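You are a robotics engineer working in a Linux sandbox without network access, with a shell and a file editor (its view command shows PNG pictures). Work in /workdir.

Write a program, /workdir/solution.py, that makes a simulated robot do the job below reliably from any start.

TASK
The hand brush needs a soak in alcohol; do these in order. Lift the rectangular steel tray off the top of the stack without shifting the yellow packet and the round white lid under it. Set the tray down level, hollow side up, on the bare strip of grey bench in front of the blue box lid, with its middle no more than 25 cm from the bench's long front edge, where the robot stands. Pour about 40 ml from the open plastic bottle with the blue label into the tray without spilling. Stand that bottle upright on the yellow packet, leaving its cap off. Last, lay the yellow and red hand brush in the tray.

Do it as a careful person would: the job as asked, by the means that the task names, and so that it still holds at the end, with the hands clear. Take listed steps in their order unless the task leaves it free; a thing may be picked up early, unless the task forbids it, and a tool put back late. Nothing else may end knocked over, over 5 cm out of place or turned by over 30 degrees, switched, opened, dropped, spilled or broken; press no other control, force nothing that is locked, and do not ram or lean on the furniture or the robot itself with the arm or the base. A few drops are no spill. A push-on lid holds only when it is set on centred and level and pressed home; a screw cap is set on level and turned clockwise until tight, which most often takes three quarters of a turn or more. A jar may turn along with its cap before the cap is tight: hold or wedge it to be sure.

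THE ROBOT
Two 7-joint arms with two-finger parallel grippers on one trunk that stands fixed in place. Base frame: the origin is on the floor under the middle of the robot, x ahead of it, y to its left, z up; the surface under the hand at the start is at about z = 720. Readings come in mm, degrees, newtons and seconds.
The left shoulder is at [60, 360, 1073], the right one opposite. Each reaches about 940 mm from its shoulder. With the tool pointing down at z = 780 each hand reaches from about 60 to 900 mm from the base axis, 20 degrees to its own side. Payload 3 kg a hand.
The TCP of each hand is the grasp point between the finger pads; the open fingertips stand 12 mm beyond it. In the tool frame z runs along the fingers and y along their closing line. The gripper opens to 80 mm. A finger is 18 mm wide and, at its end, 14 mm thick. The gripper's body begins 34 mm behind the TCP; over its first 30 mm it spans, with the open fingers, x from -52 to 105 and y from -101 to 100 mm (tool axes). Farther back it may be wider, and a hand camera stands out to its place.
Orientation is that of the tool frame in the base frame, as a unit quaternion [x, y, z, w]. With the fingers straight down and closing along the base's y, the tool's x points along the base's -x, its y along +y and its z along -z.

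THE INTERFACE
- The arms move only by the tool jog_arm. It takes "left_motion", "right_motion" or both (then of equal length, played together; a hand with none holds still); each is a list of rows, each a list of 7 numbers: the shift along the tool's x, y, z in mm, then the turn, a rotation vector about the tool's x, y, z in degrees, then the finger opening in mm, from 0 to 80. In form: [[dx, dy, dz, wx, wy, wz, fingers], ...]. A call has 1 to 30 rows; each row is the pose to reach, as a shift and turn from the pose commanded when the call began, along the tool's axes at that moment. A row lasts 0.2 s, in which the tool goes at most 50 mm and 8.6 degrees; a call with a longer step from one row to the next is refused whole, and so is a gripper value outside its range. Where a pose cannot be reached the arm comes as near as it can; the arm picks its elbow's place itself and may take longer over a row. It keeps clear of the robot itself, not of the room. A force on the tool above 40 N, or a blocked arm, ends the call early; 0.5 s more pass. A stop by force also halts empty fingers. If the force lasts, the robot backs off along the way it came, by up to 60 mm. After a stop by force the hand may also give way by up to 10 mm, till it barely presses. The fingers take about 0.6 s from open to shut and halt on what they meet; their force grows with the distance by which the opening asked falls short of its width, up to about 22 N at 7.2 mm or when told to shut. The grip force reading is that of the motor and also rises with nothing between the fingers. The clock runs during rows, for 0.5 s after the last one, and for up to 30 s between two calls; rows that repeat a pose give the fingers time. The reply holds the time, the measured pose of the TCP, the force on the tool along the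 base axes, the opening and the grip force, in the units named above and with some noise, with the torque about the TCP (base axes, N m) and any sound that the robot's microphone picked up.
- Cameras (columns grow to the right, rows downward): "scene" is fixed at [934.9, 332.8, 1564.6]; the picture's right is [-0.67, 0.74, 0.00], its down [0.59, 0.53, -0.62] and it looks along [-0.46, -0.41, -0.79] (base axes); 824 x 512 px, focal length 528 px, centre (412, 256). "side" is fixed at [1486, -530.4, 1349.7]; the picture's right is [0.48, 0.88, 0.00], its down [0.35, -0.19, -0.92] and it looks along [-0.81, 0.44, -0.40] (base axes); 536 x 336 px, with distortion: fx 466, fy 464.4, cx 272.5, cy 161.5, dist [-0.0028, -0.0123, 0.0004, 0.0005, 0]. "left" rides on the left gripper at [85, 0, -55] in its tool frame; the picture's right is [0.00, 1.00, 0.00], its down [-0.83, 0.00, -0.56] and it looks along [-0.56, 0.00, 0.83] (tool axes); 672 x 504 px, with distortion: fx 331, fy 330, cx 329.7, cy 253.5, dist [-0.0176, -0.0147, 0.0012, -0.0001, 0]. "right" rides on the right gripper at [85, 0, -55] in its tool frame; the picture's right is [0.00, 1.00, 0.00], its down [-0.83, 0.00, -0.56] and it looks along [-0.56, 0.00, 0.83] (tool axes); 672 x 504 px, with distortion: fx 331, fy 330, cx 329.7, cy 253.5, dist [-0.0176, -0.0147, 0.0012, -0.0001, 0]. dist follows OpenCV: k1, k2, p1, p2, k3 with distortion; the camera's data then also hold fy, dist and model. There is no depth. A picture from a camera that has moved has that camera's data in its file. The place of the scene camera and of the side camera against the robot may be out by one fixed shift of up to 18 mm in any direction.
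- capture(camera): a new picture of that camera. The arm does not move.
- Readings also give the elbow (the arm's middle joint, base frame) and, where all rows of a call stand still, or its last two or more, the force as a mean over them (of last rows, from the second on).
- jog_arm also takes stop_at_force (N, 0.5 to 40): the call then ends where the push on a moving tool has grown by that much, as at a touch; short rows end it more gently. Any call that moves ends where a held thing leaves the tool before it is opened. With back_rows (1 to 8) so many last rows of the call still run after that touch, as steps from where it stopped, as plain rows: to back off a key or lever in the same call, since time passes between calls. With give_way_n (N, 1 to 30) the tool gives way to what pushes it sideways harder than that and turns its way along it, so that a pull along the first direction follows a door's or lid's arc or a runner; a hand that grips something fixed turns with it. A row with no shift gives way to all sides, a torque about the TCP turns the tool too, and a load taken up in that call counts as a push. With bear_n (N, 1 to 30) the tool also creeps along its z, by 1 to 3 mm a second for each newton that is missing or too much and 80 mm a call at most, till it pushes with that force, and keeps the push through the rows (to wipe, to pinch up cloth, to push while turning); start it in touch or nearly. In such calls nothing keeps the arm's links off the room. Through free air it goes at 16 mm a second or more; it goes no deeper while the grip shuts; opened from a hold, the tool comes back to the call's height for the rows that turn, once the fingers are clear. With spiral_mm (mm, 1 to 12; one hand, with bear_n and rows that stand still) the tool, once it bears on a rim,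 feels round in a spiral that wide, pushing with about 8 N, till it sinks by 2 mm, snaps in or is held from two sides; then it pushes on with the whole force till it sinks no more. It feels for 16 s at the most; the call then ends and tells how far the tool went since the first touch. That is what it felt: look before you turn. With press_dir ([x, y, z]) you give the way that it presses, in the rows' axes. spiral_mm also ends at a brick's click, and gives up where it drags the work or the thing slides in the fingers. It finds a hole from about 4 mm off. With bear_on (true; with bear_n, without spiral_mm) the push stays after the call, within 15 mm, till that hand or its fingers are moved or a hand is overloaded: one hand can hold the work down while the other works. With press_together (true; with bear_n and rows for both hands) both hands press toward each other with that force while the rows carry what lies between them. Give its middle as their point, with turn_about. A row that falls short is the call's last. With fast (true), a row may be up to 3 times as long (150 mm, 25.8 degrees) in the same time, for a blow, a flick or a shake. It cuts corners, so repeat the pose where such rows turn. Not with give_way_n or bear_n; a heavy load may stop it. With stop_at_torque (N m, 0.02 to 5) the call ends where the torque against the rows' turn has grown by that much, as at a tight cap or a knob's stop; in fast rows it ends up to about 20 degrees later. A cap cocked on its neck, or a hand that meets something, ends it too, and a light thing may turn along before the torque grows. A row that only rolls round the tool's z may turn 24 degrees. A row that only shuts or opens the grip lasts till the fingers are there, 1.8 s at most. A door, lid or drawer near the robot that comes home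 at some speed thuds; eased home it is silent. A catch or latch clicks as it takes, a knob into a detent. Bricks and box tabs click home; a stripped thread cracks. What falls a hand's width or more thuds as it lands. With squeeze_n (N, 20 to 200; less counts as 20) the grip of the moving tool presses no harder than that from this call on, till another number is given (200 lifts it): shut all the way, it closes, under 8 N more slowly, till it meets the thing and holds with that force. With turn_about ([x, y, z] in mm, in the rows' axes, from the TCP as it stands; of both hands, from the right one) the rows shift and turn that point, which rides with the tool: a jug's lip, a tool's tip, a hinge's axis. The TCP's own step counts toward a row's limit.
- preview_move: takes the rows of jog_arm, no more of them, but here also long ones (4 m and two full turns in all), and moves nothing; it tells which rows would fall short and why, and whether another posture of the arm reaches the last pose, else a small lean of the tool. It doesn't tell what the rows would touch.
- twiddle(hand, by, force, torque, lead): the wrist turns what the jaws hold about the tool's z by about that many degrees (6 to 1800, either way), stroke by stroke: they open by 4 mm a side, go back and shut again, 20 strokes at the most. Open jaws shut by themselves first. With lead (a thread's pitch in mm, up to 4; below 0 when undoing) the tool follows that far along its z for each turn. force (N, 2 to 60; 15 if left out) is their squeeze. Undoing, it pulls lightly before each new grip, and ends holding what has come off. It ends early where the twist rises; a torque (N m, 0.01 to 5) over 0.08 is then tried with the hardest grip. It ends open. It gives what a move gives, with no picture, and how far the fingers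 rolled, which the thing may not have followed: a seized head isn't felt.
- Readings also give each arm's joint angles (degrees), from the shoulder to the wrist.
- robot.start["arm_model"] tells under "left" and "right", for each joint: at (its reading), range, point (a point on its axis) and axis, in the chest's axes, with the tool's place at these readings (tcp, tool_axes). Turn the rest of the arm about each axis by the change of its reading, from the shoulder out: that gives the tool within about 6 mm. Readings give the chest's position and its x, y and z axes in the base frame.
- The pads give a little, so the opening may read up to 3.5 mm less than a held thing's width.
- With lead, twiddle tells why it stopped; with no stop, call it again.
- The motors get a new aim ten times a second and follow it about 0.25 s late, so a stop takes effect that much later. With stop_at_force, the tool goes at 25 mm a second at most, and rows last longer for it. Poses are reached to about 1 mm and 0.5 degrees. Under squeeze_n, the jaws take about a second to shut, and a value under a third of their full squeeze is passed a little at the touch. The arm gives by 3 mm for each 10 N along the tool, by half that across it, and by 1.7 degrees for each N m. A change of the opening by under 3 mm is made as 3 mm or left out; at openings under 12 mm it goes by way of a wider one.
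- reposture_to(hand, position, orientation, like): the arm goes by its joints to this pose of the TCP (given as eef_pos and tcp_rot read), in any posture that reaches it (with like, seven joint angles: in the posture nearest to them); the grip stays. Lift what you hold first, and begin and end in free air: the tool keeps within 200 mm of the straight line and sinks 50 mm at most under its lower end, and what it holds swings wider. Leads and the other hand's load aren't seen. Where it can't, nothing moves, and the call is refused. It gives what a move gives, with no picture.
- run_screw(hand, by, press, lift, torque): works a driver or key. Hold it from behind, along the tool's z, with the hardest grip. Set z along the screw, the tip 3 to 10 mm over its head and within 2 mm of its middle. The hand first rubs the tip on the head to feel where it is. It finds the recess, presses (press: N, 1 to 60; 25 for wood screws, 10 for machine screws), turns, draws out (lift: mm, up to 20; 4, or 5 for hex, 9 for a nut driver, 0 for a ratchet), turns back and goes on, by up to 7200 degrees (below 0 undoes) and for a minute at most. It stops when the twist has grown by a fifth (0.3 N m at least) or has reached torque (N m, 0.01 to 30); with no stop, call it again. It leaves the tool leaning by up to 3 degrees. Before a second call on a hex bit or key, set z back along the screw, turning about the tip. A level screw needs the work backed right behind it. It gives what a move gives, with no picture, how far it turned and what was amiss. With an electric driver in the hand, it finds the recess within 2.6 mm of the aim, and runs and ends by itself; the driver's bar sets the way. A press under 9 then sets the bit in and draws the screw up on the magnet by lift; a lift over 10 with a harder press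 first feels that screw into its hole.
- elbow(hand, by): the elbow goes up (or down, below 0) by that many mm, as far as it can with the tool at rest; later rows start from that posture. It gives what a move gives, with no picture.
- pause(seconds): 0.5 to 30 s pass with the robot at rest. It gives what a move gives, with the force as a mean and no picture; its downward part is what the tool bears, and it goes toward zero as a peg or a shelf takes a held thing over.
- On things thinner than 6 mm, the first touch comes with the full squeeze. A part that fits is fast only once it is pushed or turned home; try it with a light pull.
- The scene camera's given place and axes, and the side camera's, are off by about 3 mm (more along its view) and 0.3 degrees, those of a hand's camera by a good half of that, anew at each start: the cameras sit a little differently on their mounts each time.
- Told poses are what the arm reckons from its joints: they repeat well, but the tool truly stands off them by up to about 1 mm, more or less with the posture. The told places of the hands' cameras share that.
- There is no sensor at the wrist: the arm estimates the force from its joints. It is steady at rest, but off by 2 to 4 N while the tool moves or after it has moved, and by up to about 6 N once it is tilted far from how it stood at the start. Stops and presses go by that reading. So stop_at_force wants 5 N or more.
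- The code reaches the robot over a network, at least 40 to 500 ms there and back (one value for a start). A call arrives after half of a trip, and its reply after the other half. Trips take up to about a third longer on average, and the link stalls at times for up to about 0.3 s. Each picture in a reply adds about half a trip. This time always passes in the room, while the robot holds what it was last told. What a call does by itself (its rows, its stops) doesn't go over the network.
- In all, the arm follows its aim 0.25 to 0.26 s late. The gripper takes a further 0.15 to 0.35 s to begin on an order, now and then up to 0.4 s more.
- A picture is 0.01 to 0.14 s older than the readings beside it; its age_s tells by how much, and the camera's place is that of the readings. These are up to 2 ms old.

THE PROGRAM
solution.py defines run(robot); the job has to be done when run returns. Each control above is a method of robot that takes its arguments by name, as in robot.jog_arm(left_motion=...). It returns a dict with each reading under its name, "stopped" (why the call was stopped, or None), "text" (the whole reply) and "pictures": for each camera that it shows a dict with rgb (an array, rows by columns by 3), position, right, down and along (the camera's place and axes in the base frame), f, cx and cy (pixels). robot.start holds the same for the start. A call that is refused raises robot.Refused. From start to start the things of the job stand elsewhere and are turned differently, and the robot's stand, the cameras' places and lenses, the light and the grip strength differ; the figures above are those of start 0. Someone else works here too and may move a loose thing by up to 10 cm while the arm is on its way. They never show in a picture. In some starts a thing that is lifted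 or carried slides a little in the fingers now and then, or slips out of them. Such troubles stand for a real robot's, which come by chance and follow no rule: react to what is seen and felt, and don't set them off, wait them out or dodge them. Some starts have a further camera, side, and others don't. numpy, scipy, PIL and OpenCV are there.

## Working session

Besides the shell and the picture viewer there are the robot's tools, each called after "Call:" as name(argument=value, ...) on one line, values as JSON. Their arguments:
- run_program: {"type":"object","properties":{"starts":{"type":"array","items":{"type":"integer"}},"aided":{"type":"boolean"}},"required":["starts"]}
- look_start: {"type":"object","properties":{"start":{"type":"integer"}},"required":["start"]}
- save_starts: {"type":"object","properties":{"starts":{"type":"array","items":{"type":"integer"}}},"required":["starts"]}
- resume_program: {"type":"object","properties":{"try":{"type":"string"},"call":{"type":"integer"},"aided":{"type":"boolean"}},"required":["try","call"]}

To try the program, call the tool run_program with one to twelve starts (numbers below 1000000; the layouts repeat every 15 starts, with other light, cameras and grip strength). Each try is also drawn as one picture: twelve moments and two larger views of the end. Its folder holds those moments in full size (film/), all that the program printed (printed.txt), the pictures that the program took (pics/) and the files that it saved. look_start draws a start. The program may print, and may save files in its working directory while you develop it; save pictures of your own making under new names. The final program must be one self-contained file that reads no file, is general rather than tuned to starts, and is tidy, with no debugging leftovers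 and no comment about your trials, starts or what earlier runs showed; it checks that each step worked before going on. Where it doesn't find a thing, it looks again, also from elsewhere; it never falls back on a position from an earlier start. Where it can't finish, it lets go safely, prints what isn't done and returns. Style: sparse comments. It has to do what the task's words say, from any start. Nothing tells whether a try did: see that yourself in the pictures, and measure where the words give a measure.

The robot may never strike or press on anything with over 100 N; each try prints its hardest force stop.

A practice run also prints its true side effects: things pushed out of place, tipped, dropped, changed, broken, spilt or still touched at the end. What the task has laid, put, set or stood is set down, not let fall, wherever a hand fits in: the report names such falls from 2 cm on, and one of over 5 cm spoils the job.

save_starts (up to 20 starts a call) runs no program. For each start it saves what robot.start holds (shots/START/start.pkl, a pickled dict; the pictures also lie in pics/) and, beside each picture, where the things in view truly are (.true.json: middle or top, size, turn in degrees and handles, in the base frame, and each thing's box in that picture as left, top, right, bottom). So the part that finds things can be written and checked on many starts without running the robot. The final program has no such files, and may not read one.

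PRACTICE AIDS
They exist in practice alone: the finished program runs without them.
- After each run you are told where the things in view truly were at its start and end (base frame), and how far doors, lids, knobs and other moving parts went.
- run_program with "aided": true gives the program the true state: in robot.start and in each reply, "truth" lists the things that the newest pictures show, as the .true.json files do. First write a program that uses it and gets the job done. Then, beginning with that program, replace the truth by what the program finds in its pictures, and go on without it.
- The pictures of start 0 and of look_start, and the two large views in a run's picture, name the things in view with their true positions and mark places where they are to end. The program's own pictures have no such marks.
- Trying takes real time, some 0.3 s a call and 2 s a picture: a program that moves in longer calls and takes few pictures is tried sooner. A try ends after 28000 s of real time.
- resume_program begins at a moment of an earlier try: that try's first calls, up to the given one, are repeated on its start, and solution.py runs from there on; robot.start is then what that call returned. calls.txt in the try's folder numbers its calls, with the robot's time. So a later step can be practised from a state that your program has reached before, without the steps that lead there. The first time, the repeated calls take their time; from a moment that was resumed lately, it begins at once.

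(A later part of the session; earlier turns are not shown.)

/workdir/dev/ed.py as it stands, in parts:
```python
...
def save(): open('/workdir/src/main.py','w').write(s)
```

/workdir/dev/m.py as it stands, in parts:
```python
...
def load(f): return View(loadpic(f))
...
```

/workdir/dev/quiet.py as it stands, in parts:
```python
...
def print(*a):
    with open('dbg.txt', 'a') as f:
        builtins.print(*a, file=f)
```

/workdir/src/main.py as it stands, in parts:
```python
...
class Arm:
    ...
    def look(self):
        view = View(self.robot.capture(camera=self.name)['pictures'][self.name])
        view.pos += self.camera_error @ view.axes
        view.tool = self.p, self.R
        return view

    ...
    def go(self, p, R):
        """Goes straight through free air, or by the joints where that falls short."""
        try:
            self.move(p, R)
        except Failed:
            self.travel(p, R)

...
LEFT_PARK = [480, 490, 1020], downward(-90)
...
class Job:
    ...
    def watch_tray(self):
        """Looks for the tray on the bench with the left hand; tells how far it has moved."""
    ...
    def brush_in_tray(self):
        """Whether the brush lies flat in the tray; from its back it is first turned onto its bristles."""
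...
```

View /workdir/v/a.png

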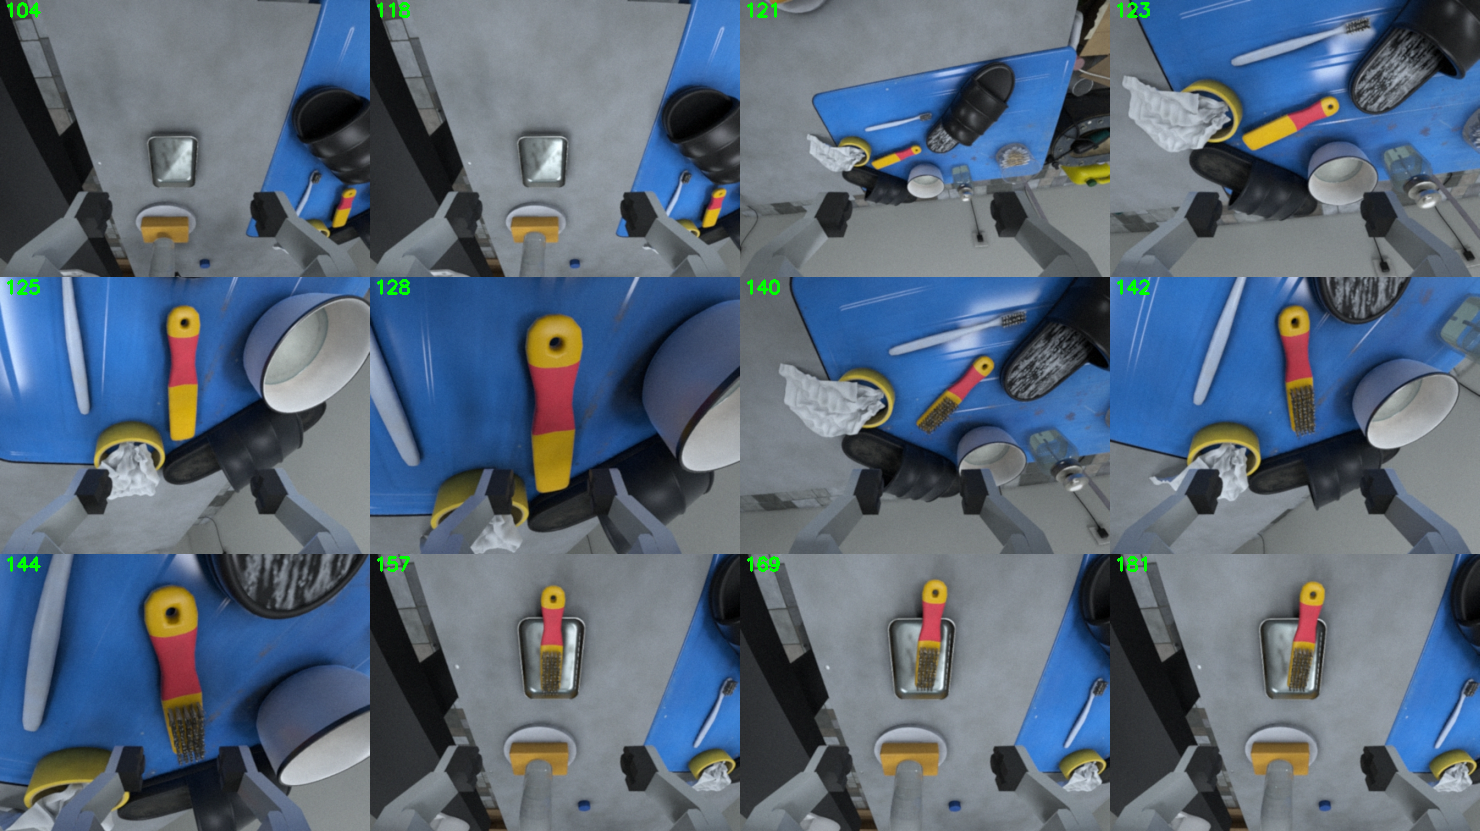

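```bash
cd /workdir; wc -l src/main.py; cmp src/main.py solution.py && echo same; sed -n 900,1170p src/main.py
```

```text
1166 src/main.py
same

    def settled_signs(self):
        """Holds the bottle upright and looks at its level."""
        self.bottle.check()
        self.right.move(*self.bottle.hand_for(*self.pouring(0)), step=10, turn=2)
        self.right.pause(2)
        return np.mean([self.bottle.level_signs() for _ in range(2)], 0)

    def check_for_pouring(self):
        self.watch_tray()
        if self.bottle.loose() or self.tray_astray():
            raise Retake('the bottle or the tray has shifted')

    def dose(self):
        self.check_for_pouring()
        self.carry_bottle(self.pouring(0)[0], POUR_HEADING)
        for _ in range(4):
            self.signs.append(self.settled_signs())
            self.first_level = self.first_level or read_level(self.signs)
            if self.first_level:
                break
        else:
            raise Failed('the level in the bottle cannot be read')
        wanted = self.first_level - DOSE_ML / ML_PER_MM
        goal = tilt_leaving(wanted)
        for _ in range(8):
            self.check_for_pouring()
            drained = self.drain(goal)
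            self.tip(0, 3.7)
            level = read_level([self.settled_signs()], wanted - 12, self.first_level + 3)
            missing = (level - wanted) * ML_PER_MM if level else 0 if drained else DOSE_ML
            # A reflection can pass for a low level, so the tilt has to bear the reading out.
            if missing < (6 if drained else 1) and self.steepest > goal - 2:
                return level or wanted
            if drained:
                goal += min(1.0, 0.1 * (missing - 3))
        raise Failed('too little ran out of the bottle')

    def pour(self):
        level = self.with_bottle(self.dose)
        print(f'Poured about {(self.first_level - level) * ML_PER_MM:.0f} ml.')

    def set_bottle_down(self, spot, heading):
        """Stands the bottle on the spot and backs off; gives the pictures taken on the way."""
        arm, upright = self.right, rot(UP, heading)
        self.bottle.check()
        arm.move(*self.bottle.hand_for(spot + 9 * UP, upright), step=8, turn=2)
        self.bottle.check()
        arm.lower(*self.bottle.hand_for(spot, upright))
        arm.set_fingers(80)
        self.bottle, p, views = None, arm.p, []
        for back, up in ((60, 5), (110, 25), (150, 30)):
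            arm.move(p - back * flat(heading) + up * UP, step=15)
            views.append(arm.look())
        return views

    def bring_to_packet(self):
        spot = at_height(self.stack, PACKET_TOP)
        for offset in ([0, 0, 0], [0, 0, 0], [60, 0, 50], [-20, -30, 80], [0, -70, 110]):
            self.carry_bottle(at_height(spot, CARRY_HEIGHT), STAND_HEADING)
            self.watch_from(offset)
            packet = find_packet(self.left.look(), spot)
            if packet is not None and apart(packet, spot) < 12:
                break
            spot = spot if packet is None else packet
        else:
            raise Failed('the yellow packet was not found')
        return spot, self.set_bottle_down(spot, STAND_HEADING)

    def stand_bottle(self):
        spot, views = self.with_bottle(self.bring_to_packet)
        foot, fit = snap(views, standing_bottle, spot, [4, 4, 1])
        self.right.go(*RIGHT_PARK)
        if fit < 0.22 or apart(foot, spot) > 15:
            raise Failed('the bottle is not seen upright on the packet')

    def locate_brush(self, near):
        """The brush's grip and head direction, and the view that shows them."""
        arm = self.left
        for lookout in (None, ([560, 180, 1060], downward(-10, 5)), ([480, 300, 1070], downward(-60)),
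                        ([640, 60, 1040], downward(-30))):
            if lookout:
                arm.travel(*lookout)
                found = find_brush(arm.look(), np.array([650, 150, BENCH + BRUSH_TOP]), 450)
                near = found and found[0]
            if near is None:
                continue
            poses = [(at_height(near + [dx, -15, 0], 925), downward(-10)) for dx in (-35, 20, -90, -140)]
            for pose in [pose for pose in poses if pose[0][0] > 370 and arm.reaches(*pose)][:1]:
                arm.travel(*pose)
                view = arm.look()
                found = find_brush(view, at_height(near, BENCH + BRUSH_TOP), 220)
                if found:
                    return *found, view
        raise Failed('the brush was not found')

    def brush_grasp(self, grip, head):
        """The hand's pose across the brush's head, slanted no more than its reach demands."""
        bottom = max(grip[2] - BRUSH_TOP, BENCH)
        middle = at_height(grip + 32 * head, bottom + BRUSH_TOP - 2.5)
        # Where the tray's wall runs between the fingers, their tips stay above it.
        rim = np.abs((placed(RIM, self.tray, self.tray_axes)[:, :3] - middle) @ rot(UP, bearing(head)))
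        floor = max(bottom, BENCH + RIM_HEIGHT + 2) if np.any((rim[:, 0] < 15) & (rim[:, 1] < 39)) else bottom
        shoulder = self.left.chain.points[1]
        outward = unit(at_height(middle - shoulder, 0))
        side = np.sign(np.cross(head, -UP) @ outward)
        ways = sorted((1, -1), key=lambda s: abs(wrapped(bearing(s * head) + 50)))
        slants = [(0, 0)] * (apart(middle, shoulder) < 600) + [(12, 7), (13, 12), (15, 13), (17, 14), (20, 14), (23, 17)]
        for lean, swing in slants:
            for way in ways:
                R = rot(head, lean * side) @ downward(bearing(way * head), swing)
                tips = grid([-9, 9], [-35, 35], [12]) @ R[2]
                p = middle + R[:, 2] * (max(floor + 1 - tips.min(), bottom + 17) - middle[2]) / R[2, 2]
                if self.left.reaches(p + 3 * outward, R):
                    return p, R
        raise Failed('the brush is out of reach')

    def take_brush(self, grip, head, first):
        """Closes in on the brush and grips it; gives its grip's middle and its head's direction."""
        arm = self.left
        for back, opening in ((120, 80), (45, 42)):
            p, R = self.brush_grasp(grip, head)
            arm.opening = opening
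            arm.move(p - back * R[:, 2], R, step=25)
            view = arm.look()
            found = find_brush(view, grip, 160)
            if not found:
                return None
            rays = np.array([(point - v.pos) / (point - v.pos)[2] for point, v in ((grip, first), (found[0], view))])
            split = rays[0] - rays[1]
            rise = split @ (found[0] - grip) / (split @ split + 0.02)
            rise = np.clip(rise, BENCH - grip[2], 60) if abs(rise) > 9 else 0
            grip, before = found[0] + rise * rays[1], grip + rise * rays[0]
            if apart(grip, before) > 8 or found[1] @ head < 0.97:
                return None
            head = found[1]
        arm.move(*self.brush_grasp(grip, head), step=6, stop_at_force=12)
        return (grip, head) if arm.grasp(20, 40) else None

    def bristle_side(self):
        """For a brush that is held by its faces: along which sign of the tool's y the bristles point."""
        spots = grid(np.arange(-20, 20.0), np.arange(-11, 12.0), [0])
        view = self.left.look()
        back = sample(view.coloured(['red', 'yellow']), view.project(self.left.p + spots @ self.left.R.T))
        return -np.sign(back @ spots[:, 1])

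    def brush_release(self, grip, head):
        """The hand's pose that lays the held brush lengthwise into the tray."""
        arm = self.left
        lengthwise = self.tray_axes[:, 0] * np.sign(self.tray_axes[1, 0] * (arm.R[:, 0] @ head))
        turn = rot(UP, bearing(lengthwise) - bearing(head))
        held = arm.p - at_height(grip, max(grip[2] - BRUSH_TOP, BENCH))
        p, R = at_height(self.tray, BENCH + 3) - 54 * lengthwise + turn @ held, turn @ arm.R
        axis, lean = lean_of(R)
        if arm.width < 26:
            # It lay on its side; let go leaning, with the handle on the rim, it rolls onto its bristles.
            side = self.bristle_side()
            for roll in (31, 27, 23, 19):
                pose = p + 12 * UP - 8 * side * np.cross(axis, UP), rot(axis, lean + side * roll) @ R
                if arm.reaches(*pose):
                    return pose
        elif grip[2] < BENCH + 13:
            # It lay on its back, so the handle has to slope up over the rim.
            p, R = p + 11 * UP, rot(np.cross(UP, lengthwise), 10) @ R
        # The brush may settle flat against the leaning pads, so half of the lean is taken back.
        return p, rot(axis, lean / 2) @ R

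    def carry_brush(self, grip, head):
        arm = self.left
        goal, R = self.brush_release(grip, head)
        arm.move(arm.p + 20 * UP, step=6)
        # The hand swings upright under its wrist as it rises.
        upright = rot(*lean_of(arm.R)) @ arm.R
        arm.move(arm.p - 170 * arm.R[:, 2] + 110 * upright[:, 2], upright, step=15)
        short = (arm.p - goal) * min(1, 220 / (apart(arm.p, goal) + 1))
        arm.follow([(at_height(goal + short, arm.p[2]), R), (goal + 28 * UP, R), (goal + 14 * UP, R)], step=22)
        arm.lower(goal, R)

    def turn_brush_over(self, grip, head):
        """Swings the brush end over end by its handle; it pivots in the pads once its tip bears on the tray."""
        arm, heading = self.left, bearing(head)
        p, R = at_height(grip - 32 * head, BENCH + 25), downward(heading, 20)
        arm.opening = 50
        arm.follow([(p - 60 * R[:, 2], R), (p, R)], step=12)
        if arm.grasp(24, 40):
            inward = self.tray_axes[:, 0] * np.sign(self.tray_axes[:, 0] @ head)
            tip = at_height(self.tray + 30 * inward, BENCH + 2)
            swing = [(tip + 138 * (math.sin(t) * UP - math.cos(t) * inward), sideways(bearing(inward), dip))
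                     for t, dip in zip(np.radians(np.linspace(68, 11, 12)), np.linspace(0, 60, 12))]
            above = swing[0][0] + 35 * UP
            try:
                arm.follow([(p + 50 * UP, R), (above, downward(heading + 90)), (above, swing[0][1])], step=12)
                arm.follow(swing + [(swing[-1][0] + 23 * inward, swing[-1][1])], step=6, turn=3, stop_at_force=20)
                arm.set_fingers(50)
            except Dropped:
                arm.shed(50, BENCH + 30)
        arm.withdraw(900)
        arm.go(arm.p + 30 * UP, downward(0))

    def brush_in_tray(self):
        """Whether the brush lies flat in the tray; from its back it is first turned onto its bristles."""
        for turns_left in (2, 1, 0):
            self.left.go(at_height(self.tray + [0, 30, 0], 930), downward(-90))
            view = self.left.look()
            if not self.spot_tray(view):
                self.watch_tray()
            found = find_brush(view, self.tray + 11 * UP, 160)
            if not found:
                return False
            grip, head = found
            middle, tip = (np.abs((grip + d * head - self.tray) @ self.tray_axes) for d in (30, 105))
            span = np.arange(-20, 21)[:, None]
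            on_its_side = sample(view.coloured(['red']), view.project(grip + span * np.cross(UP, head))).sum() < 18
            if on_its_side or max(middle[0] / 45, middle[1] / 25, tip[0] / 62, tip[1] / 32) > 1:
                return False
            face = grip + grid(np.arange(50, 91), np.arange(-6, 7), [0]) @ rot(UP, bearing(head)).T
            on_its_back = sample(view.coloured(['yellow']), view.project(face)).mean() < 0.65
            if not (on_its_back and turns_left and head @ (self.stack - self.tray) > 0):
                return True
            self.turn_brush_over(grip, head)

    def lay_brush(self):
        arm, near = self.left, None
        self.watch_tray()
        for _ in range(10):
            grip, head, view = self.locate_brush(near)
            held, near = self.take_brush(grip, head, view), grip
            if held:
                try:
                    self.carry_brush(*held)
                    arm.set_fingers(44)
                except Dropped:
                    arm.shed(44, BENCH + 23)
                near = arm.p
            arm.withdraw(900)
            if apart(near, self.tray) < 80 and self.brush_in_tray():
                arm.go(*LEFT_PARK)
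                return
        raise Failed('the brush did not come to lie flat in the tray')

    def let_go(self):
        """Sets down whatever is still held."""
        if self.right.held_width:
            self.put_bottle_back()
        if self.left.held_width:
            self.left.shed(self.left.width + 18, BENCH + 14)
            self.left.withdraw(900)


def run(robot):
    job = Job(robot)
    steps = [('find the things', job.survey),
             ('move the tray from the stack to the bench', job.place_tray),
             ('pour the alcohol', job.pour),
             ('stand the bottle on the packet', job.stand_bottle),
             ('lay the brush in the tray', job.lay_brush)]
    for k, (_, step) in enumerate(steps):
        try:
            step()
        except (Failed, robot.Refused) as reason:
            print(f'Stopped: {reason}. Not done: {"; ".join(name for name, _ in steps[k:])}.')
            try:
                job.let_go()
            except (Failed, robot.Refused) as trouble:
                print(f'Could not set everything down: {trouble}.')
            return
    print('All steps are done.')
```

```bash
cd /workdir; ls runs | tail -15; cat runs/067_start80218/printed.txt; sed -n 110,160p runs/067_start80218/calls.txt; cat src/inject_turn.py; cat src/debug.py
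```

```text
065_start70205
065_start70206
066_start70195
067_start80207
067_start80208
067_start80209
067_start80210
067_start80211
067_start80212
067_start80213
067_start80214
067_start80215
067_start80216
067_start80217
067_start80218
Poured about 39 ml.
All steps are done.
110 149.5 s jog_arm
111 151.1 s pause
112 152.7 s jog_arm
113 154.3 s jog_arm
114 155.4 s jog_arm
115 157.7 s reposture_to
116 157.8 s capture
117 160.0 s jog_arm
118 160.1 s capture
119 161.7 s jog_arm
120 161.8 s capture
121 164.4 s jog_arm
122 166.0 s jog_arm
123 167.4 s jog_arm
124 169.0 s jog_arm
125 173.8 s jog_arm
126 176.8 s jog_arm
127 179.0 s jog_arm
128 180.7 s jog_arm
129 182.1 s jog_arm
130 183.6 s jog_arm
131 183.7 s capture
132 188.6 s jog_arm
133 190.2 s jog_arm
134 192.2 s jog_arm
135 193.8 s pause
136 195.6 s jog_arm
137 197.3 s jog_arm
138 198.3 s jog_arm
139 201.3 s jog_arm
140 204.5 s jog_arm
141 204.6 s capture
142 209.5 s jog_arm
143 211.3 s jog_arm
144 212.9 s jog_arm
145 214.5 s pause
146 216.3 s jog_arm
147 217.7 s jog_arm
148 218.9 s jog_arm
149 222.4 s jog_arm
150 225.6 s jog_arm
151 225.7 s capture
152 228.4 s jog_arm

def run(robot):
    job = Job(robot)
    job.left.opening = 80
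    job.tray = np.array([440, 255, 737.0]); job.stack = np.array([415, 30, 762.0])
    job.watch_tray()
    print(job.brush_in_tray())
    job.left.go(*LEFT_PARK)


import json as _json, os as _os, pickle as _pickle, sys as _sys
_log = open('dbg.txt', 'a')
def _say(*a):
    print(*a, file=_log, flush=True)
def _fmt(x):
    if isinstance(x, (tuple, list)): return '(' + ', '.join(_fmt(y) for y in x) + ')'
    if isinstance(x, np.ndarray):
        if x.shape == (3, 3): return 'R%s' % np.round(Rot.from_matrix(x).as_euler('ZYX', degrees=True), 1).tolist()
        return str(np.round(x, 2).tolist()) if x.size < 8 else 'arr'
    if isinstance(x, float): return '%.2f' % x
    return 'view' if isinstance(x, View) else str(x)
def _wrap(owner, name):
    f = getattr(owner, name) if not isinstance(owner, dict) else owner[name]
    def g(*a, **k):
        r = f(*a, **k)
        _say('  >', name, _fmt(r))
        return r
    owner.__setitem__(name, g) if isinstance(owner, dict) else setattr(owner, name, g)
for _n in ('find_tray', 'find_bottle', 'find_packet', 'find_brush', 'find_front_edge', 'read_level', 'tilt_leaving'): _wrap(globals(), _n)
for _n in ('tray_grasp', 'carry_tray', 'approach_bottle', 'take_brush', 'brush_in_tray', 'drain', 'watch_tray'): _wrap(Job, _n)
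_snap = snap
def snap(*a, **k):
    r = _snap(*a, **k)
    who = _sys._getframe(1).f_code.co_name
    if who not in ('<listcomp>', 'find_tray', 'find_bottle'): _say('    snap', who, _fmt(r))
    else: _fits.append(round(float(r[1]), 2))
    return r
_fits = []
def _depth():
    n, f = 0, _sys._getframe(1)
    while f: n, f = n + 1, f.f_back
    return n
_read = Arm.read
def _read2(self, reply):
    n = self.name
    if _fits: _say('    fits', sorted(_fits)[::-1][:5]); _fits.clear()
    who = [f for f in (_sys._getframe(i).f_code.co_name for i in range(1, 7) if _depth() > i) if f not in ('follow', 'move', '_read2', 'g')][0]
    if who != 'look': _say(f"{reply['time']:.0f} {n[0]} {who} {np.round(reply[n + '_eef_pos']).astype(int).tolist()} q={np.round(reply[n + '_joint angles']).astype(int).tolist()} w={reply[n + '_gripper_width']:.1f}", str(reply['stopped'] or '')[:90])
    _read(self, reply)
Arm.read = _read2
_look = Arm.look
_shots = []
def _look2(self):
    v = _look(self)
    who = [_sys._getframe(i).f_code.co_name for i in range(1, 4)]
    _shots.append(dict(who=who, hand=self.name, pos=v.pos.tolist(), p=self.p.tolist(), R=self.R.tolist()))
    _json.dump(_shots, open('shots.json', 'w'))
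    _say('    pic', len(_shots), self.name)
    return v
Arm.look = _look2
_ls = level_signs
_walls = []
def level_signs(view, foot, axis=UP):
    wall = arc(26.9 - WALL, 0, bearing(foot - view.pos) + np.arange(-85, 86.0))[:, :3]
    g = sample(view.grey, view.project(foot + wall + LEVELS[::-2, None, None] * axis / axis[2]))
    s = _ls(view, foot, axis)
    _walls.append((np.clip((g - np.median(g)) * 4 + 128, 0, 255).astype(np.uint8), s, _sys._getframe(2).f_code.co_name))
    _pickle.dump(_walls, open('walls.pkl', 'wb'))
    return s
_sbd = Job.set_bottle_down
def _sbd2(self, spot, heading):
    views = _sbd(self, spot, heading)
    foot, fit = _snap(views, standing_bottle, spot, [4, 4, 1])
    _say('FINAL LEVEL', end_level := read_level([level_signs(v, foot) for v in views]))
    return views
Job.set_bottle_down = _sbd2

_lower = Arm.lower
def _lower2(self, p, R):
    if self.name == 'left': self.look()
    return _lower(self, p, R)
Arm.lower = _lower2

_tip = Job.tip
def _tip2(self, end, pace):
    z = self.right.R[:, 2]
    _say('    tilt %.2f hand %.2f slide %.2f -> %.2f' % (self.tilt_now(), math.degrees(math.atan2(-z[2], z @ flat(POUR_HEADING))), self.bottle.slide[3], end))
    return _tip(self, end, pace)
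Job.tip = _tip2
for _n in ('brush_release',): _wrap(Job, _n)
```

```bash
cd /workdir; grep -n "class Arm" -A 175 src/main.py
```

```text
443:class Arm:
444-    def __init__(self, robot, name, rest):
445-        self.robot, self.name, self.rest = robot, name, np.array(rest, float)
446-        self.chain = Chain(robot.start, name)
447-        self.opening = 80
448-        self.held_width = 0
449-        self.camera_error = np.zeros(3)
450-        self.read(robot.start)
451-
452-    def read(self, reply):
453-        self.p = np.array(reply[self.name + '_eef_pos'], float)
454-        self.R = Rot.from_quat(reply[self.name + '_tcp_rot']).as_matrix()
455-        self.width = reply[self.name + '_gripper_width']
456-        self.stopped = reply['stopped']
457-        narrower = self.held_width - self.width > max(1.3, 0.2 * self.held_width)
458-        if self.held_width and (narrower or 'left the tool' in str(self.stopped)):
459-            self.held_width = 0
460-            raise Dropped(f'a thing slipped out of the {self.name} hand')
461-
462-    def look(self):
463-        view = View(self.robot.capture(camera=self.name)['pictures'][self.name])
464-        view.pos += self.camera_error @ view.axes
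465-        view.tool = self.p, self.R
466-        return view
467-
468-    def calibrate(self, views):
469-        """Corrects the camera's place by where the open finger pads show in its pictures."""
470-        def pads(error, view, guess):
471-            return placed(OPEN_PADS, view.tool[0] - error @ view.axes, view.tool[1])
472-
473-        error, fit = snap(views, pads, [0, 0, 0], [2.5] * 3, faint=10)
474-        if fit > 0.3:
475-            self.camera_error += error
476-            for view in views:
477-                view.pos += error @ view.axes
478-
479-    def reaches(self, p, R):
480-        return self.chain.solve(p, R, self.rest)[1]
481-
482-    def pause(self, seconds):
483-        self.read(self.robot.pause(seconds=seconds))
484-
485-    def follow(self, poses, step=35, turn=7, slack=10, **guard):
486-        """Goes through the poses; with a guard, tells whether a touch ended the way."""
487-        path = [(self.p, self.R)]
488-        for p, R in poses:
489-            p0, R0 = path[-1]
490-            d, w = p - p0, Rot.from_matrix(R0.T @ R).as_rotvec(degrees=True)
491-            n = math.ceil(max(np.linalg.norm(d) / step, np.linalg.norm(w) / turn, 1))
492-            path += [(p0 + d * k / n, R0 @ Rot.from_rotvec(w * k / n, degrees=True).as_matrix()) for k in range(1, n + 1)]
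493-        for i in range(1, len(path), 30):
494-            p0, R0 = path[i - 1]
495-            rows = [[*(R0.T @ (p - p0)).tolist(), *Rot.from_matrix(R0.T @ R).as_rotvec(degrees=True).tolist(), self.opening]
496-                    for p, R in path[i:i + 30]]
497-            self.read(self.robot.jog_arm(**{self.name + '_motion': rows}, **guard))
498-            if self.stopped:
499-                break
500-        if not guard and np.linalg.norm(self.p - path[-1][0]) > slack:
501-            raise Failed(f'the {self.name} arm fell short: {self.stopped or "out of reach"}')
502-        return bool(self.stopped)
503-
504-    def move(self, p, R=None, **how):
505-        return self.follow([(np.asarray(p, float), self.R if R is None else R)], **how)
506-
507-    def travel(self, p, R):
508-        """Goes through free air by the joints, into an easy posture."""
509-        q, _ = self.chain.solve(p, R, self.rest)
510-        self.read(self.robot.reposture_to(hand=self.name, position=np.asarray(p, float).tolist(),
511-                                          orientation=Rot.from_matrix(R).as_quat().tolist(), like=q.tolist()))
512-
513-    def go(self, p, R):
514-        """Goes straight through free air, or by the joints where that falls short."""
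515-        try:
516-            self.move(p, R)
517-        except Failed:
518-            self.travel(p, R)
519-
520-    def lower(self, p, R):
521-        """Lowers the held thing until it bears, which is expected with the hand at p."""
522-        for _ in range(2):
523-            touched = self.move(p - 9 * UP, R, step=1.5, stop_at_force=5)
524-            if self.p[2] < p[2] + 4:
525-                break
526-        return touched
527-
528-    def set_fingers(self, opening):
529-        self.opening, self.held_width = opening, 0
530-        self.follow([(self.p, self.R)] * 3, slack=math.inf)
531-
532-    def grasp(self, least, most):
533-        before = self.opening
534-        self.set_fingers(0)
535-        if least < self.width < most:
536-            self.held_width = self.width
537-        else:
538-            self.set_fingers(before)
539-        return self.held_width > 0
540-
541-    def shed(self, opening, lowest):
542-        """Opens the fingers; what still hangs in them is first lowered until it bears."""
543-        self.held_width = 0
544-        self.pause(1)
545-        if self.width > 1:
546-            self.move(at_height(self.p, min(lowest, self.p[2])), step=3, stop_at_force=5)
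547-        self.set_fingers(opening)
548-
549-    def withdraw(self, z):
550-        self.move(self.p - 40 * self.R[:, 2], step=10, slack=25)
551-        self.move(at_height(self.p + [25, 0, 0], max(z, self.p[2])), slack=40)
552-        self.opening = 80
553-
554-
555-class HeldBottle:
556-    """The bottle's pose in the hand, followed by the hand's camera since it may slide."""
557-
558-    def __init__(self, arm, foot, heading):
559-        self.arm = arm
560-        self.mouth = arm.R.T @ (foot + 150 * UP - arm.p)
561-        self.axes = arm.R.T @ rot(UP, heading)
562-        self.slide = np.zeros(5)
563-        self.slid = self.lost = False
564-        view = arm.look()
565-        self.eye, self.eye_axes = arm.R.T @ (view.pos - arm.p), view.axes @ arm.R
566-
567-    def in_hand(self, slide):
568-        axes = Rot.from_rotvec([0, *slide[3:]], degrees=True).as_matrix() @ self.axes
569-        return self.mouth + slide[:3] - 150 * axes[:, 2], axes
570-
571-    def pose(self, slide=None):
572-        foot, axes = self.in_hand(self.slide if slide is None else slide)
573-        return self.arm.p + self.arm.R @ foot, self.arm.R @ axes
574-
575-    def hand_for(self, foot, axes):
576-        foot_in_hand, axes_in_hand = self.in_hand(self.slide)
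577-        R = axes @ axes_in_hand.T
578-        return foot - R @ foot_in_hand, R
579-
580-    def outline(self, slide, view, guess):
581-        foot, axes = self.pose(guess)
582-        return placed(bottle_outline(axes.T @ (view.pos - foot), 75), *self.pose(slide))
583-
584-    def check(self):
585-        down = np.r_[-self.in_hand(self.slide)[1][:, 2], 0, 0]
586-        for sunk, spread in ((0, 1), (0, 2), (12, 2), (24, 2), (36, 2), (0, 3)):
587-            view = self.arm.look()
588-            view.pos, view.axes = self.arm.p + self.arm.R @ self.eye, self.eye_axes @ self.arm.R.T
589-            slide, fit = snap([view], self.outline, self.slide + sunk * down, spread * np.array([3, 1, 3, 4, 1]), 4 + spread)
590-            self.lost = fit < 0.24
591-            if not self.lost:
592-                self.slid = np.linalg.norm(slide[:3] - self.slide[:3]) > 0.6
593-                # The angle shows best while the bottle is upright.
594-                if self.slid:
595-                    self.slide = slide
596-                elif tilt_of(self.pose()[1]) < 10:
597-                    self.slide = (self.slide + slide) / 2
598-                return view
599-        raise Retake('the bottle cannot be made out in the hand')
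600-
601-    def loose(self):
602-        """Whether it is out of sight, has swung far, or has sunk till the pads reach its shoulder."""
603-        foot, axes = self.in_hand(self.slide)
604-        return self.lost or abs(self.slide[3]) > 11 or -foot @ axes[:, 2] > 96
605-
606-    def level_signs(self):
607-        view = self.check()
608-        foot, axes = self.pose()
609-        return level_signs(view, foot, axes[:, 2])
610-
611-
612-# ---------------------------------------------------------------- the job
613-
614-LEFT_LOOKOUTS = [([400, 60, 1040], downward(0, -12)), ([420, 20, 1000], downward(-90, 12)),
615-                 ([500, -40, 1070], downward(-45)), ([480, 200, 1070], downward(-10, 5))]
616-RIGHT_LOOKOUTS = [looking(np.array(eye), target) for eye, target in (
617-    ([400, -620, 1100], [400, -260, 740]), ([520, -480, 1080], [390, -200, 740]),
618-    ([330, -700, 1120], [480, -400, 740]), ([420, -430, 1130], [460, -60, 740]))]
```

```bash
cd /workdir; cat build.sh; ./build.sh src/inject_turn.py; ls runs/067_start80218 runs/067_start80218/pics | head -80
```

```text
#!/bin/sh
cd /workdir
if [ "$1" = final ]; then cp src/main.py solution.py; else cat src/main.py src/debug.py $1 > solution.py; fi
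python3 -m pyflakes src/main.py 2>/dev/null; python3 -c "import ast;ast.parse(open('solution.py').read())"
runs/067_start80218:
calls.txt
film
film.png
pics
printed.txt
solution.py

runs/067_start80218/pics:
000_left.json
000_left.png
000_right.json
000_right.png
000_scene.json
000_scene.png
000_side.json
000_side.png
003_left.json
003_left.png
004_right.json
004_right.png
008_left.json
008_left.png
009_right.json
009_right.png
012_left.json
012_left.png
013_right.json
013_right.png
016_left.json
016_left.png
028_left.json
028_left.png
029_right.json
029_right.png
032_left.json
032_left.png
047_left.json
047_left.png
050_right.json
050_right.png
053_right.json
053_right.png
055_right.json
055_right.png
057_right.json
057_right.png
060_right.json
060_right.png
062_right.json
062_right.png
063_right.json
063_right.png
067_right.json
067_right.png
068_left.json
068_left.png
071_right.json
071_right.png
074_right.json
074_right.png
075_right.json
075_right.png
076_left.json
076_left.png
079_right.json
079_right.png
080_left.json
080_left.png
082_right.json
082_right.png
085_right.json
085_right.png
087_right.json
087_right.png
089_right.json
089_right.png
094_right.json
094_right.png
097_right.json
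```

```bash
cd /workdir; ls shots | head -30; python3 - <<'E'
import json,glob
for f in glob.glob('shots/13/pics/*scene*.true.json')+glob.glob('shots/13/*scene*.true.json'):
    d=json.load(open(f)); print(f)
    for t in (d if isinstance(d,list) else d.get('things',d)): print(t)
E
grep -n "def watch_tray" -B25 -A30 src/main.py
```

```text
0
1
10
11
12
13
14
15
16
17
18
19
2
3
30158
4
5
6
7
8
9
shots/13/pics/000_scene.true.json
{'name': 'steel dish for used swabs', 'centre': [380.0, 0.0, 771.0], 'size': [130.0, 90.0, 18.0], 'yaw': -90.0, 'tilt': 0, 'foot_top_z': [762.0, 780.0], 'box': [406, 219, 476, 264]}
{'name': 'bench front', 'top': [378.0, 170.0, 720.0], 'size': [1280.0, 260.0], 'yaw': -90.0}
{'name': 'alcohol refill bottle', 'centre': [346.0, -385.0, 795.0], 'size': [54.0, 53.0, 150.0], 'yaw': -36.0, 'tilt': 0, 'foot_top_z': [720.0, 870.0], 'box': [236, 238, 271, 301]}
{'name': 'yellow taped packet', 'centre': [380.0, 0.0, 747.0], 'size': [75.0, 115.0, 30.0], 'yaw': -90.0, 'tilt': 0, 'foot_top_z': [732.0, 762.0], 'box': [427, 254, 467, 278]}
{'name': 'yellow hand brush', 'centre': [820.0, 62.0, 732.0], 'size': [155.0, 32.0, 24.0], 'yaw': -73.0, 'tilt': 0, 'foot_top_z': [720.0, 744.0], 'box': [523, 395, 595, 454]}
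{'name': 'blue screw cap', 'centre': [500.0, -250.0, 728.0], 'size': [35.0, 35.0, 17.0], 'yaw': -90.0, 'tilt': 0, 'foot_top_z': [720.0, 737.0], 'box': [332, 321, 350, 340]}
{'name': 'black right sandal', 'centre': [716.0, 259.0, 760.0], 'size': [270.0, 108.0, 79.0], 'yaw': 136.0, 'tilt': 0, 'foot_top_z': [720.0, 799.0], 'box': [593, 291, 669, 408]}
{'name': 'pale blue toothbrush', 'centre': [715.0, 91.0, 727.0], 'size': [177.0, 12.0, 15.0], 'yaw': 95.0, 'tilt': 0, 'foot_top_z': [720.0, 735.0], 'box': [506, 352, 590, 392]}
{'name': 'white wipe', 'centre': [775.0, -91.0, 750.0], 'corners': [[805.0, -38.0, 745.0], [765.0, -16.0, 748.0], [708.0, -155.0, 721.0], [822.0, -179.0, 720.0]], 'top_z': 772.0, 'own_corners': [[769.0, -13.0, 747.0], [708.0, -155.0, 721.0], [822.0, -179.0, 720.0], [794.0, -19.0, 744.0]], 'lies_open': 0.58, 'box': [421, 393, 512, 469]}
{'name': 'steel pump dish', 'centre': [930.0, 242.0, 815.0], 'handles': [[930.0, 242.0, 819.0]], 'moves': 'slides', 'axis': [0.0, 0.0, -1.0], 'now': -0.0, 'shut_open': [0.0, 6.0], 'box': [688, 414, 710, 434]}
{'name': 'steel pump collar', 'centre': [930.0, 242.0, 768.0], 'size': [43.0, 43.0, 72.0], 'yaw': -81.0, 'tilt': 0, 'foot_top_z': [732.0, 804.0], 'box': [680, 418, 709, 444]}
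{'name': 'cream brush cup', 'centre': [610.0, -570.0, 768.0], 'size': [76.0, 74.0, 95.0], 'yaw': -90.0, 'tilt': 0, 'foot_top_z': [720.0, 815.0], 'box': [145, 383, 200, 446]}
{'name': 'yellow tape roll', 'centre': [780.0, -48.0, 735.0], 'size': [88.0, 87.0, 30.0], 'yaw': -50.0, 'tilt': 0, 'foot_top_z': [720.0, 750.0], 'box': [478, 396, 520, 449]}
832-                self.locate_bottle()
833-        raise Failed('the bottle keeps slipping')
834-
835-    def carry_bottle(self, foot, heading):
836-        """Carries the bottle upright, round the back of the stack rather than over it."""
837-        here, axes = self.bottle.pose()
838-        spots = [foot]
839-        if min(apart(here, self.stack), apart(foot, self.stack)) > 60:
840-            a, b = bearing(here - self.stack), bearing(foot - self.stack)
841-            turns = sorted((t for t in (-45, 0, 45) if min(a, b) + 10 < t < max(a, b) - 10), reverse=bool(a > b))
842-            spots = [at_height(self.stack + 140 * flat(t), foot[2]) for t in turns] + spots
843-        headings = np.linspace(bearing(axes[:, 0]), heading, len(spots) + 1)[1:]
844-        self.right.follow([self.bottle.hand_for(p, rot(UP, h)) for p, h in zip(spots, headings)], step=20, turn=4)
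845-
846-    def watch_from(self, offset):
847-        p = at_height(self.tray, 945) + [15, 150, 0] + offset
848-        if np.linalg.norm(p - self.left.p) > 15:
849-            self.left.go(p, downward(-90))
850-
851-    def spot_tray(self, view):
852-        found = find_tray([view], self.tray, 130, [BENCH + RIM_HEIGHT], least=0.33)
853-        if found:
854-            self.tray, self.tray_axes = found
855-        return bool(found)
856-
857:    def watch_tray(self):
858-        """Looks for the tray on the bench with the left hand; tells how far it has moved."""
859-        before = self.tray
860-        for offset in ([0, 0, 0], [70, 0, 30], [-20, 30, 70]):
861-            self.watch_from(offset)
862-            if self.spot_tray(self.left.look()):
863-                return apart(before, self.tray)
864-        raise Failed('the tray is not where it was set down')
865-
866-    def pouring(self, tilt):
867-        """The bottle's pose at this tilt: upright beside the tray, and from 50 degrees on with its lip over it."""
868-        ahead = flat(POUR_HEADING)
869-        axes = rot(UP, POUR_HEADING) @ rot([0, 1, 0], tilt)
870-        floor = 24 if apart(self.tray - 155 * ahead, self.stack) > 110 else 50
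871-        t, early = math.radians(tilt), max(0, 1 - tilt / 50)
872-        z = max(150 * math.cos(t) + 13 * math.sin(t) + floor, 42) + 32 * early
873-        lip = at_height(self.tray, BENCH + z) - (5 + 100 * early) * ahead
874-        return lip - axes @ [14, 0, 150], axes
875-
876-    def tilt_now(self):
877-        axis = self.bottle.pose()[1][:, 2]
878-        return math.degrees(math.atan2(axis @ flat(POUR_HEADING), axis[2]))
879-
880-    def tip(self, end, pace):
881-        start = self.tilt_now()
882-        self.steepest = max(self.steepest, start, end)
883-        tilts = np.linspace(start, end, math.ceil(abs(end - start) / pace) + 1)
884-        self.right.follow([self.bottle.hand_for(*self.pouring(t)) for t in (*tilts[1:], end)], step=20, turn=4.5)
885-
886-    def drain(self, goal):
887-        """Tips the bottle to the goal tilt and lets it run out; gives up if it slides in the fingers."""
```

```bash
cd /workdir; cat > src/inject_turn.py <<'E'

def run(robot):
    job = Job(robot)
    job.left.opening = 80
    job.tray = np.array([405, 215, 737.0]); job.stack = np.array([380, 0, 762.0])
    job.watch_tray()
    print(job.brush_in_tray())
    job.left.go(*LEFT_PARK)
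_grasp = Arm.grasp
def _grasp2(self, a, b):
    self.look()
    r = _grasp(self, a, b)
    self.look()
    return r
Arm.grasp = _grasp2
_shed = Arm.shed
def _shed2(self, a, b):
    self.look()
    return _shed(self, a, b)
Arm.shed = _shed2
E
./build.sh src/inject_turn.py
```

```text
(no output)
```

Call:
resume_program(try="067_start80218", call=131)

```text
start 80218: the program ran to its end; ended at 233 s after 31 calls; force stops 0; side effects: hand brush tipped; picture: runs/068_start80218/film.png
truly, at the start (base frame, mm): steel dish for used swabs middle [380.0, 0.0, 771.0], turned -90.0 degrees; bench front top [378.0, 170.0, 720.0], turned -90.0 degrees; alcohol refill bottle middle [346.0, -385.0, 795.0], turned -36.0 degrees; yellow taped packet middle [380.0, 0.0, 747.0], turned -90.0 degrees; yellow hand brush middle [820.0, 62.0, 732.0], turned -73.0 degrees; black right sandal middle [716.0, 259.0, 760.0], turned 136.0 degrees; pale blue toothbrush middle [715.0, 91.0, 727.0], turned 95.0 degrees; blue screw cap middle [500.0, -250.0, 728.0], turned -90.0 degrees; steel pump dish middle [930.0, 242.0, 815.0], slid to -0.0 (shut 0.0, open 6.0); white pail lid middle [380.0, 0.0, 726.0], turned -90.0 degrees; yellow tape roll middle [780.0, -48.0, 735.0], turned -50.0 degrees; steel pump collar middle [930.0, 242.0, 768.0], turned -81.0 degrees; white wipe middle [775.0, -91.0, 750.0], its own corners [[769.0, -13.0, 747.0], [708.0, -155.0, 721.0], [822.0, -179.0, 720.0], [794.0, -19.0, 744.0]], 58% lying open
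truly, at the end (base frame, mm): steel dish for used swabs middle [405.0, 212.0, 729.0], turned -90.0 degrees; bench front top [378.0, 170.0, 720.0], turned -90.0 degrees; alcohol refill bottle middle [379.0, -3.0, 837.0], turned -22.0 degrees; yellow taped packet middle [380.0, 0.0, 747.0], turned -90.0 degrees; yellow hand brush middle [399.0, 239.0, 745.0], turned -76.0 degrees; blue screw cap middle [500.0, -250.0, 728.0], turned -90.0 degrees; cream brush cup middle [610.0, -570.0, 768.0], turned -90.0 degrees; black right sandal middle [716.0, 260.0, 760.0], turned 136.0 degrees
truly, parts that move: steel pump dish slides from 0 (shut) to 6 (open) mm: -0 at the start, -0 to -0 on the way, -0 at the end
True
```

```bash
cd /workdir; cat runs/068_start80218/dbg.txt; ls runs/068_start80218/pics; cat runs/068_start80218/calls.txt | tail -35
```

```text
184 l __init__ [405, 241, 930] q=[12, -18, 8, 161, 4, 36, -74] w=80.0 
184 r __init__ [421, -379, 1001] q=[-26, 4, -4, 138, 48, 100, 29] w=79.6 
185 l go [420, 365, 945] q=[3, -21, -4, 162, -2, 39, -90] w=80.0 
    pic 1 left
  > find_tray ([405.67, 210.6, 735.59], R[-90.1, 0.1, -0.4])
  > watch_tray 4.45
    fits [0.62, 0.62, 0.31, 0.31, 0.23]
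187 l go [406, 241, 930] q=[12, -17, 8, 161, 3, 36, -73] w=80.0 
    pic 2 left
  > find_tray ([405.04, 211.01, 735.32], R[-90.1, -1.2, 0.5])
  > find_brush ([406.45, 266.04, 746.32], [-0.03, -1.0, -0.0])
    fits [0.68, 0.68, 0.36, 0.33, 0.2]
192 l turn_brush_over [407, 297, 746] q=[15, 21, -2, 152, 80, 21, -158] w=49.9 
    pic 3 left
194 l set_fingers [407, 297, 745] q=[14, 21, -2, 151, 80, 21, -158] w=26.6 
    pic 4 left
196 l turn_brush_over [407, 288, 808] q=[19, 7, -4, 159, 67, 18, -128] w=0.0 stopped in row 8 (left hand): the held thing left the tool; the commanded pose is now the 
    pic 5 left
198 l pause [407, 288, 808] q=[19, 7, -4, 159, 67, 18, -128] w=0.0 
200 l set_fingers [407, 288, 808] q=[19, 7, -4, 159, 67, 18, -128] w=50.4 
201 l withdraw [406, 301, 846] q=[17, -3, -7, 163, 50, 22, -115] w=50.4 
202 l withdraw [431, 301, 900] q=[13, -10, -7, 161, 33, 30, -101] w=50.4 
205 l go [431, 300, 930] q=[-7, -16, 18, 159, 8, 36, 4] w=80.0 
209 l go [405, 241, 931] q=[12, -18, 8, 161, 4, 36, -74] w=80.0 
    pic 6 left
  > find_tray ([404.94, 211.67, 736.04], R[-90.0, -0.8, -0.0])
  > find_brush ([393.64, 268.04, 747.04], [0.3, -0.95, -0.0])
    fits [0.65, 0.64, 0.35, 0.35, 0.2]
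214 l turn_brush_over [384, 298, 744] q=[25, 21, -10, 154, 105, 21, -160] w=49.9 
    pic 7 left
216 l set_fingers [384, 298, 744] q=[25, 21, -10, 154, 105, 21, -160] w=26.8 
    pic 8 left
218 l turn_brush_over [384, 297, 798] q=[26, 8, -10, 161, 90, 18, -142] w=0.0 stopped in row 6 (left hand): the held thing left the tool; the commanded pose is now the 
    pic 9 left
220 l pause [384, 297, 798] q=[26, 8, -10, 161, 89, 18, -142] w=0.0 
221 l set_fingers [384, 297, 798] q=[26, 8, -10, 161, 89, 18, -142] w=50.2 
223 l withdraw [380, 310, 835] q=[24, -3, -12, 167, 70, 17, -127] w=50.2 
224 l withdraw [405, 310, 901] q=[15, -16, -9, 168, 39, 25, -99] w=50.2 
227 l go [404, 310, 930] q=[-12, -22, 24, 164, 15, 37, -2] w=80.0 
230 l go [405, 242, 930] q=[8, -18, 12, 161, 6, 36, -76] w=80.0 
    pic 10 left
  > find_tray ([405.08, 211.44, 735.5], R[-89.9, -0.9, 0.4])
  > find_brush ([391.84, 269.73, 746.5], [0.36, -0.93, -0.0])
  > brush_in_tray True
    fits [0.68, 0.66, 0.35, 0.35, 0.22]
233 l go [478, 490, 1019] q=[-9, -15, -8, 143, -2, 52, -105] w=80.0 
158_left.json
158_left.png
160_left.json
160_left.png
163_left.json
163_left.png
165_left.json
165_left.png
167_left.json
167_left.png
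169_left.json
169_left.png
178_left.json
178_left.png
180_left.json
180_left.png
182_left.json
182_left.png
184_left.json
184_left.png
192_left.json
192_left.png
128 180.7 s jog_arm
129 182.1 s jog_arm
130 183.6 s jog_arm
131 183.7 s capture
132 185.2 s jog_arm
133 185.3 s capture
134 187.1 s jog_arm
135 187.2 s capture
136 192.1 s jog_arm
137 192.2 s capture
138 193.9 s jog_arm
139 194.0 s capture
140 196.3 s jog_arm
141 196.4 s capture
142 198.1 s pause
143 199.7 s jog_arm
144 201.3 s jog_arm
145 202.3 s jog_arm
146 205.4 s jog_arm
147 208.6 s jog_arm
148 208.7 s capture
149 213.6 s jog_arm
150 213.7 s capture
151 215.9 s jog_arm
152 216.1 s capture
153 217.7 s jog_arm
154 217.8 s capture
155 219.5 s pause
156 221.3 s jog_arm
157 222.9 s jog_arm
158 224.0 s jog_arm
159 226.8 s jog_arm
160 230.0 s jog_arm
161 230.1 s capture
162 233.0 s jog_arm
```

```bash
cd /workdir; python3 - <<'E'
from PIL import Image
import glob
fs=sorted(glob.glob('runs/068_start80218/pics/*_left.png'))[1:10]
W=Image.new('RGB',(1500,1125))
for i,f in enumerate(fs):
    W.paste(Image.open(f).resize((500,375)),(i%3*500,i//3*375))
W.save('v/a.png')
E
```

```text
(no output)
```

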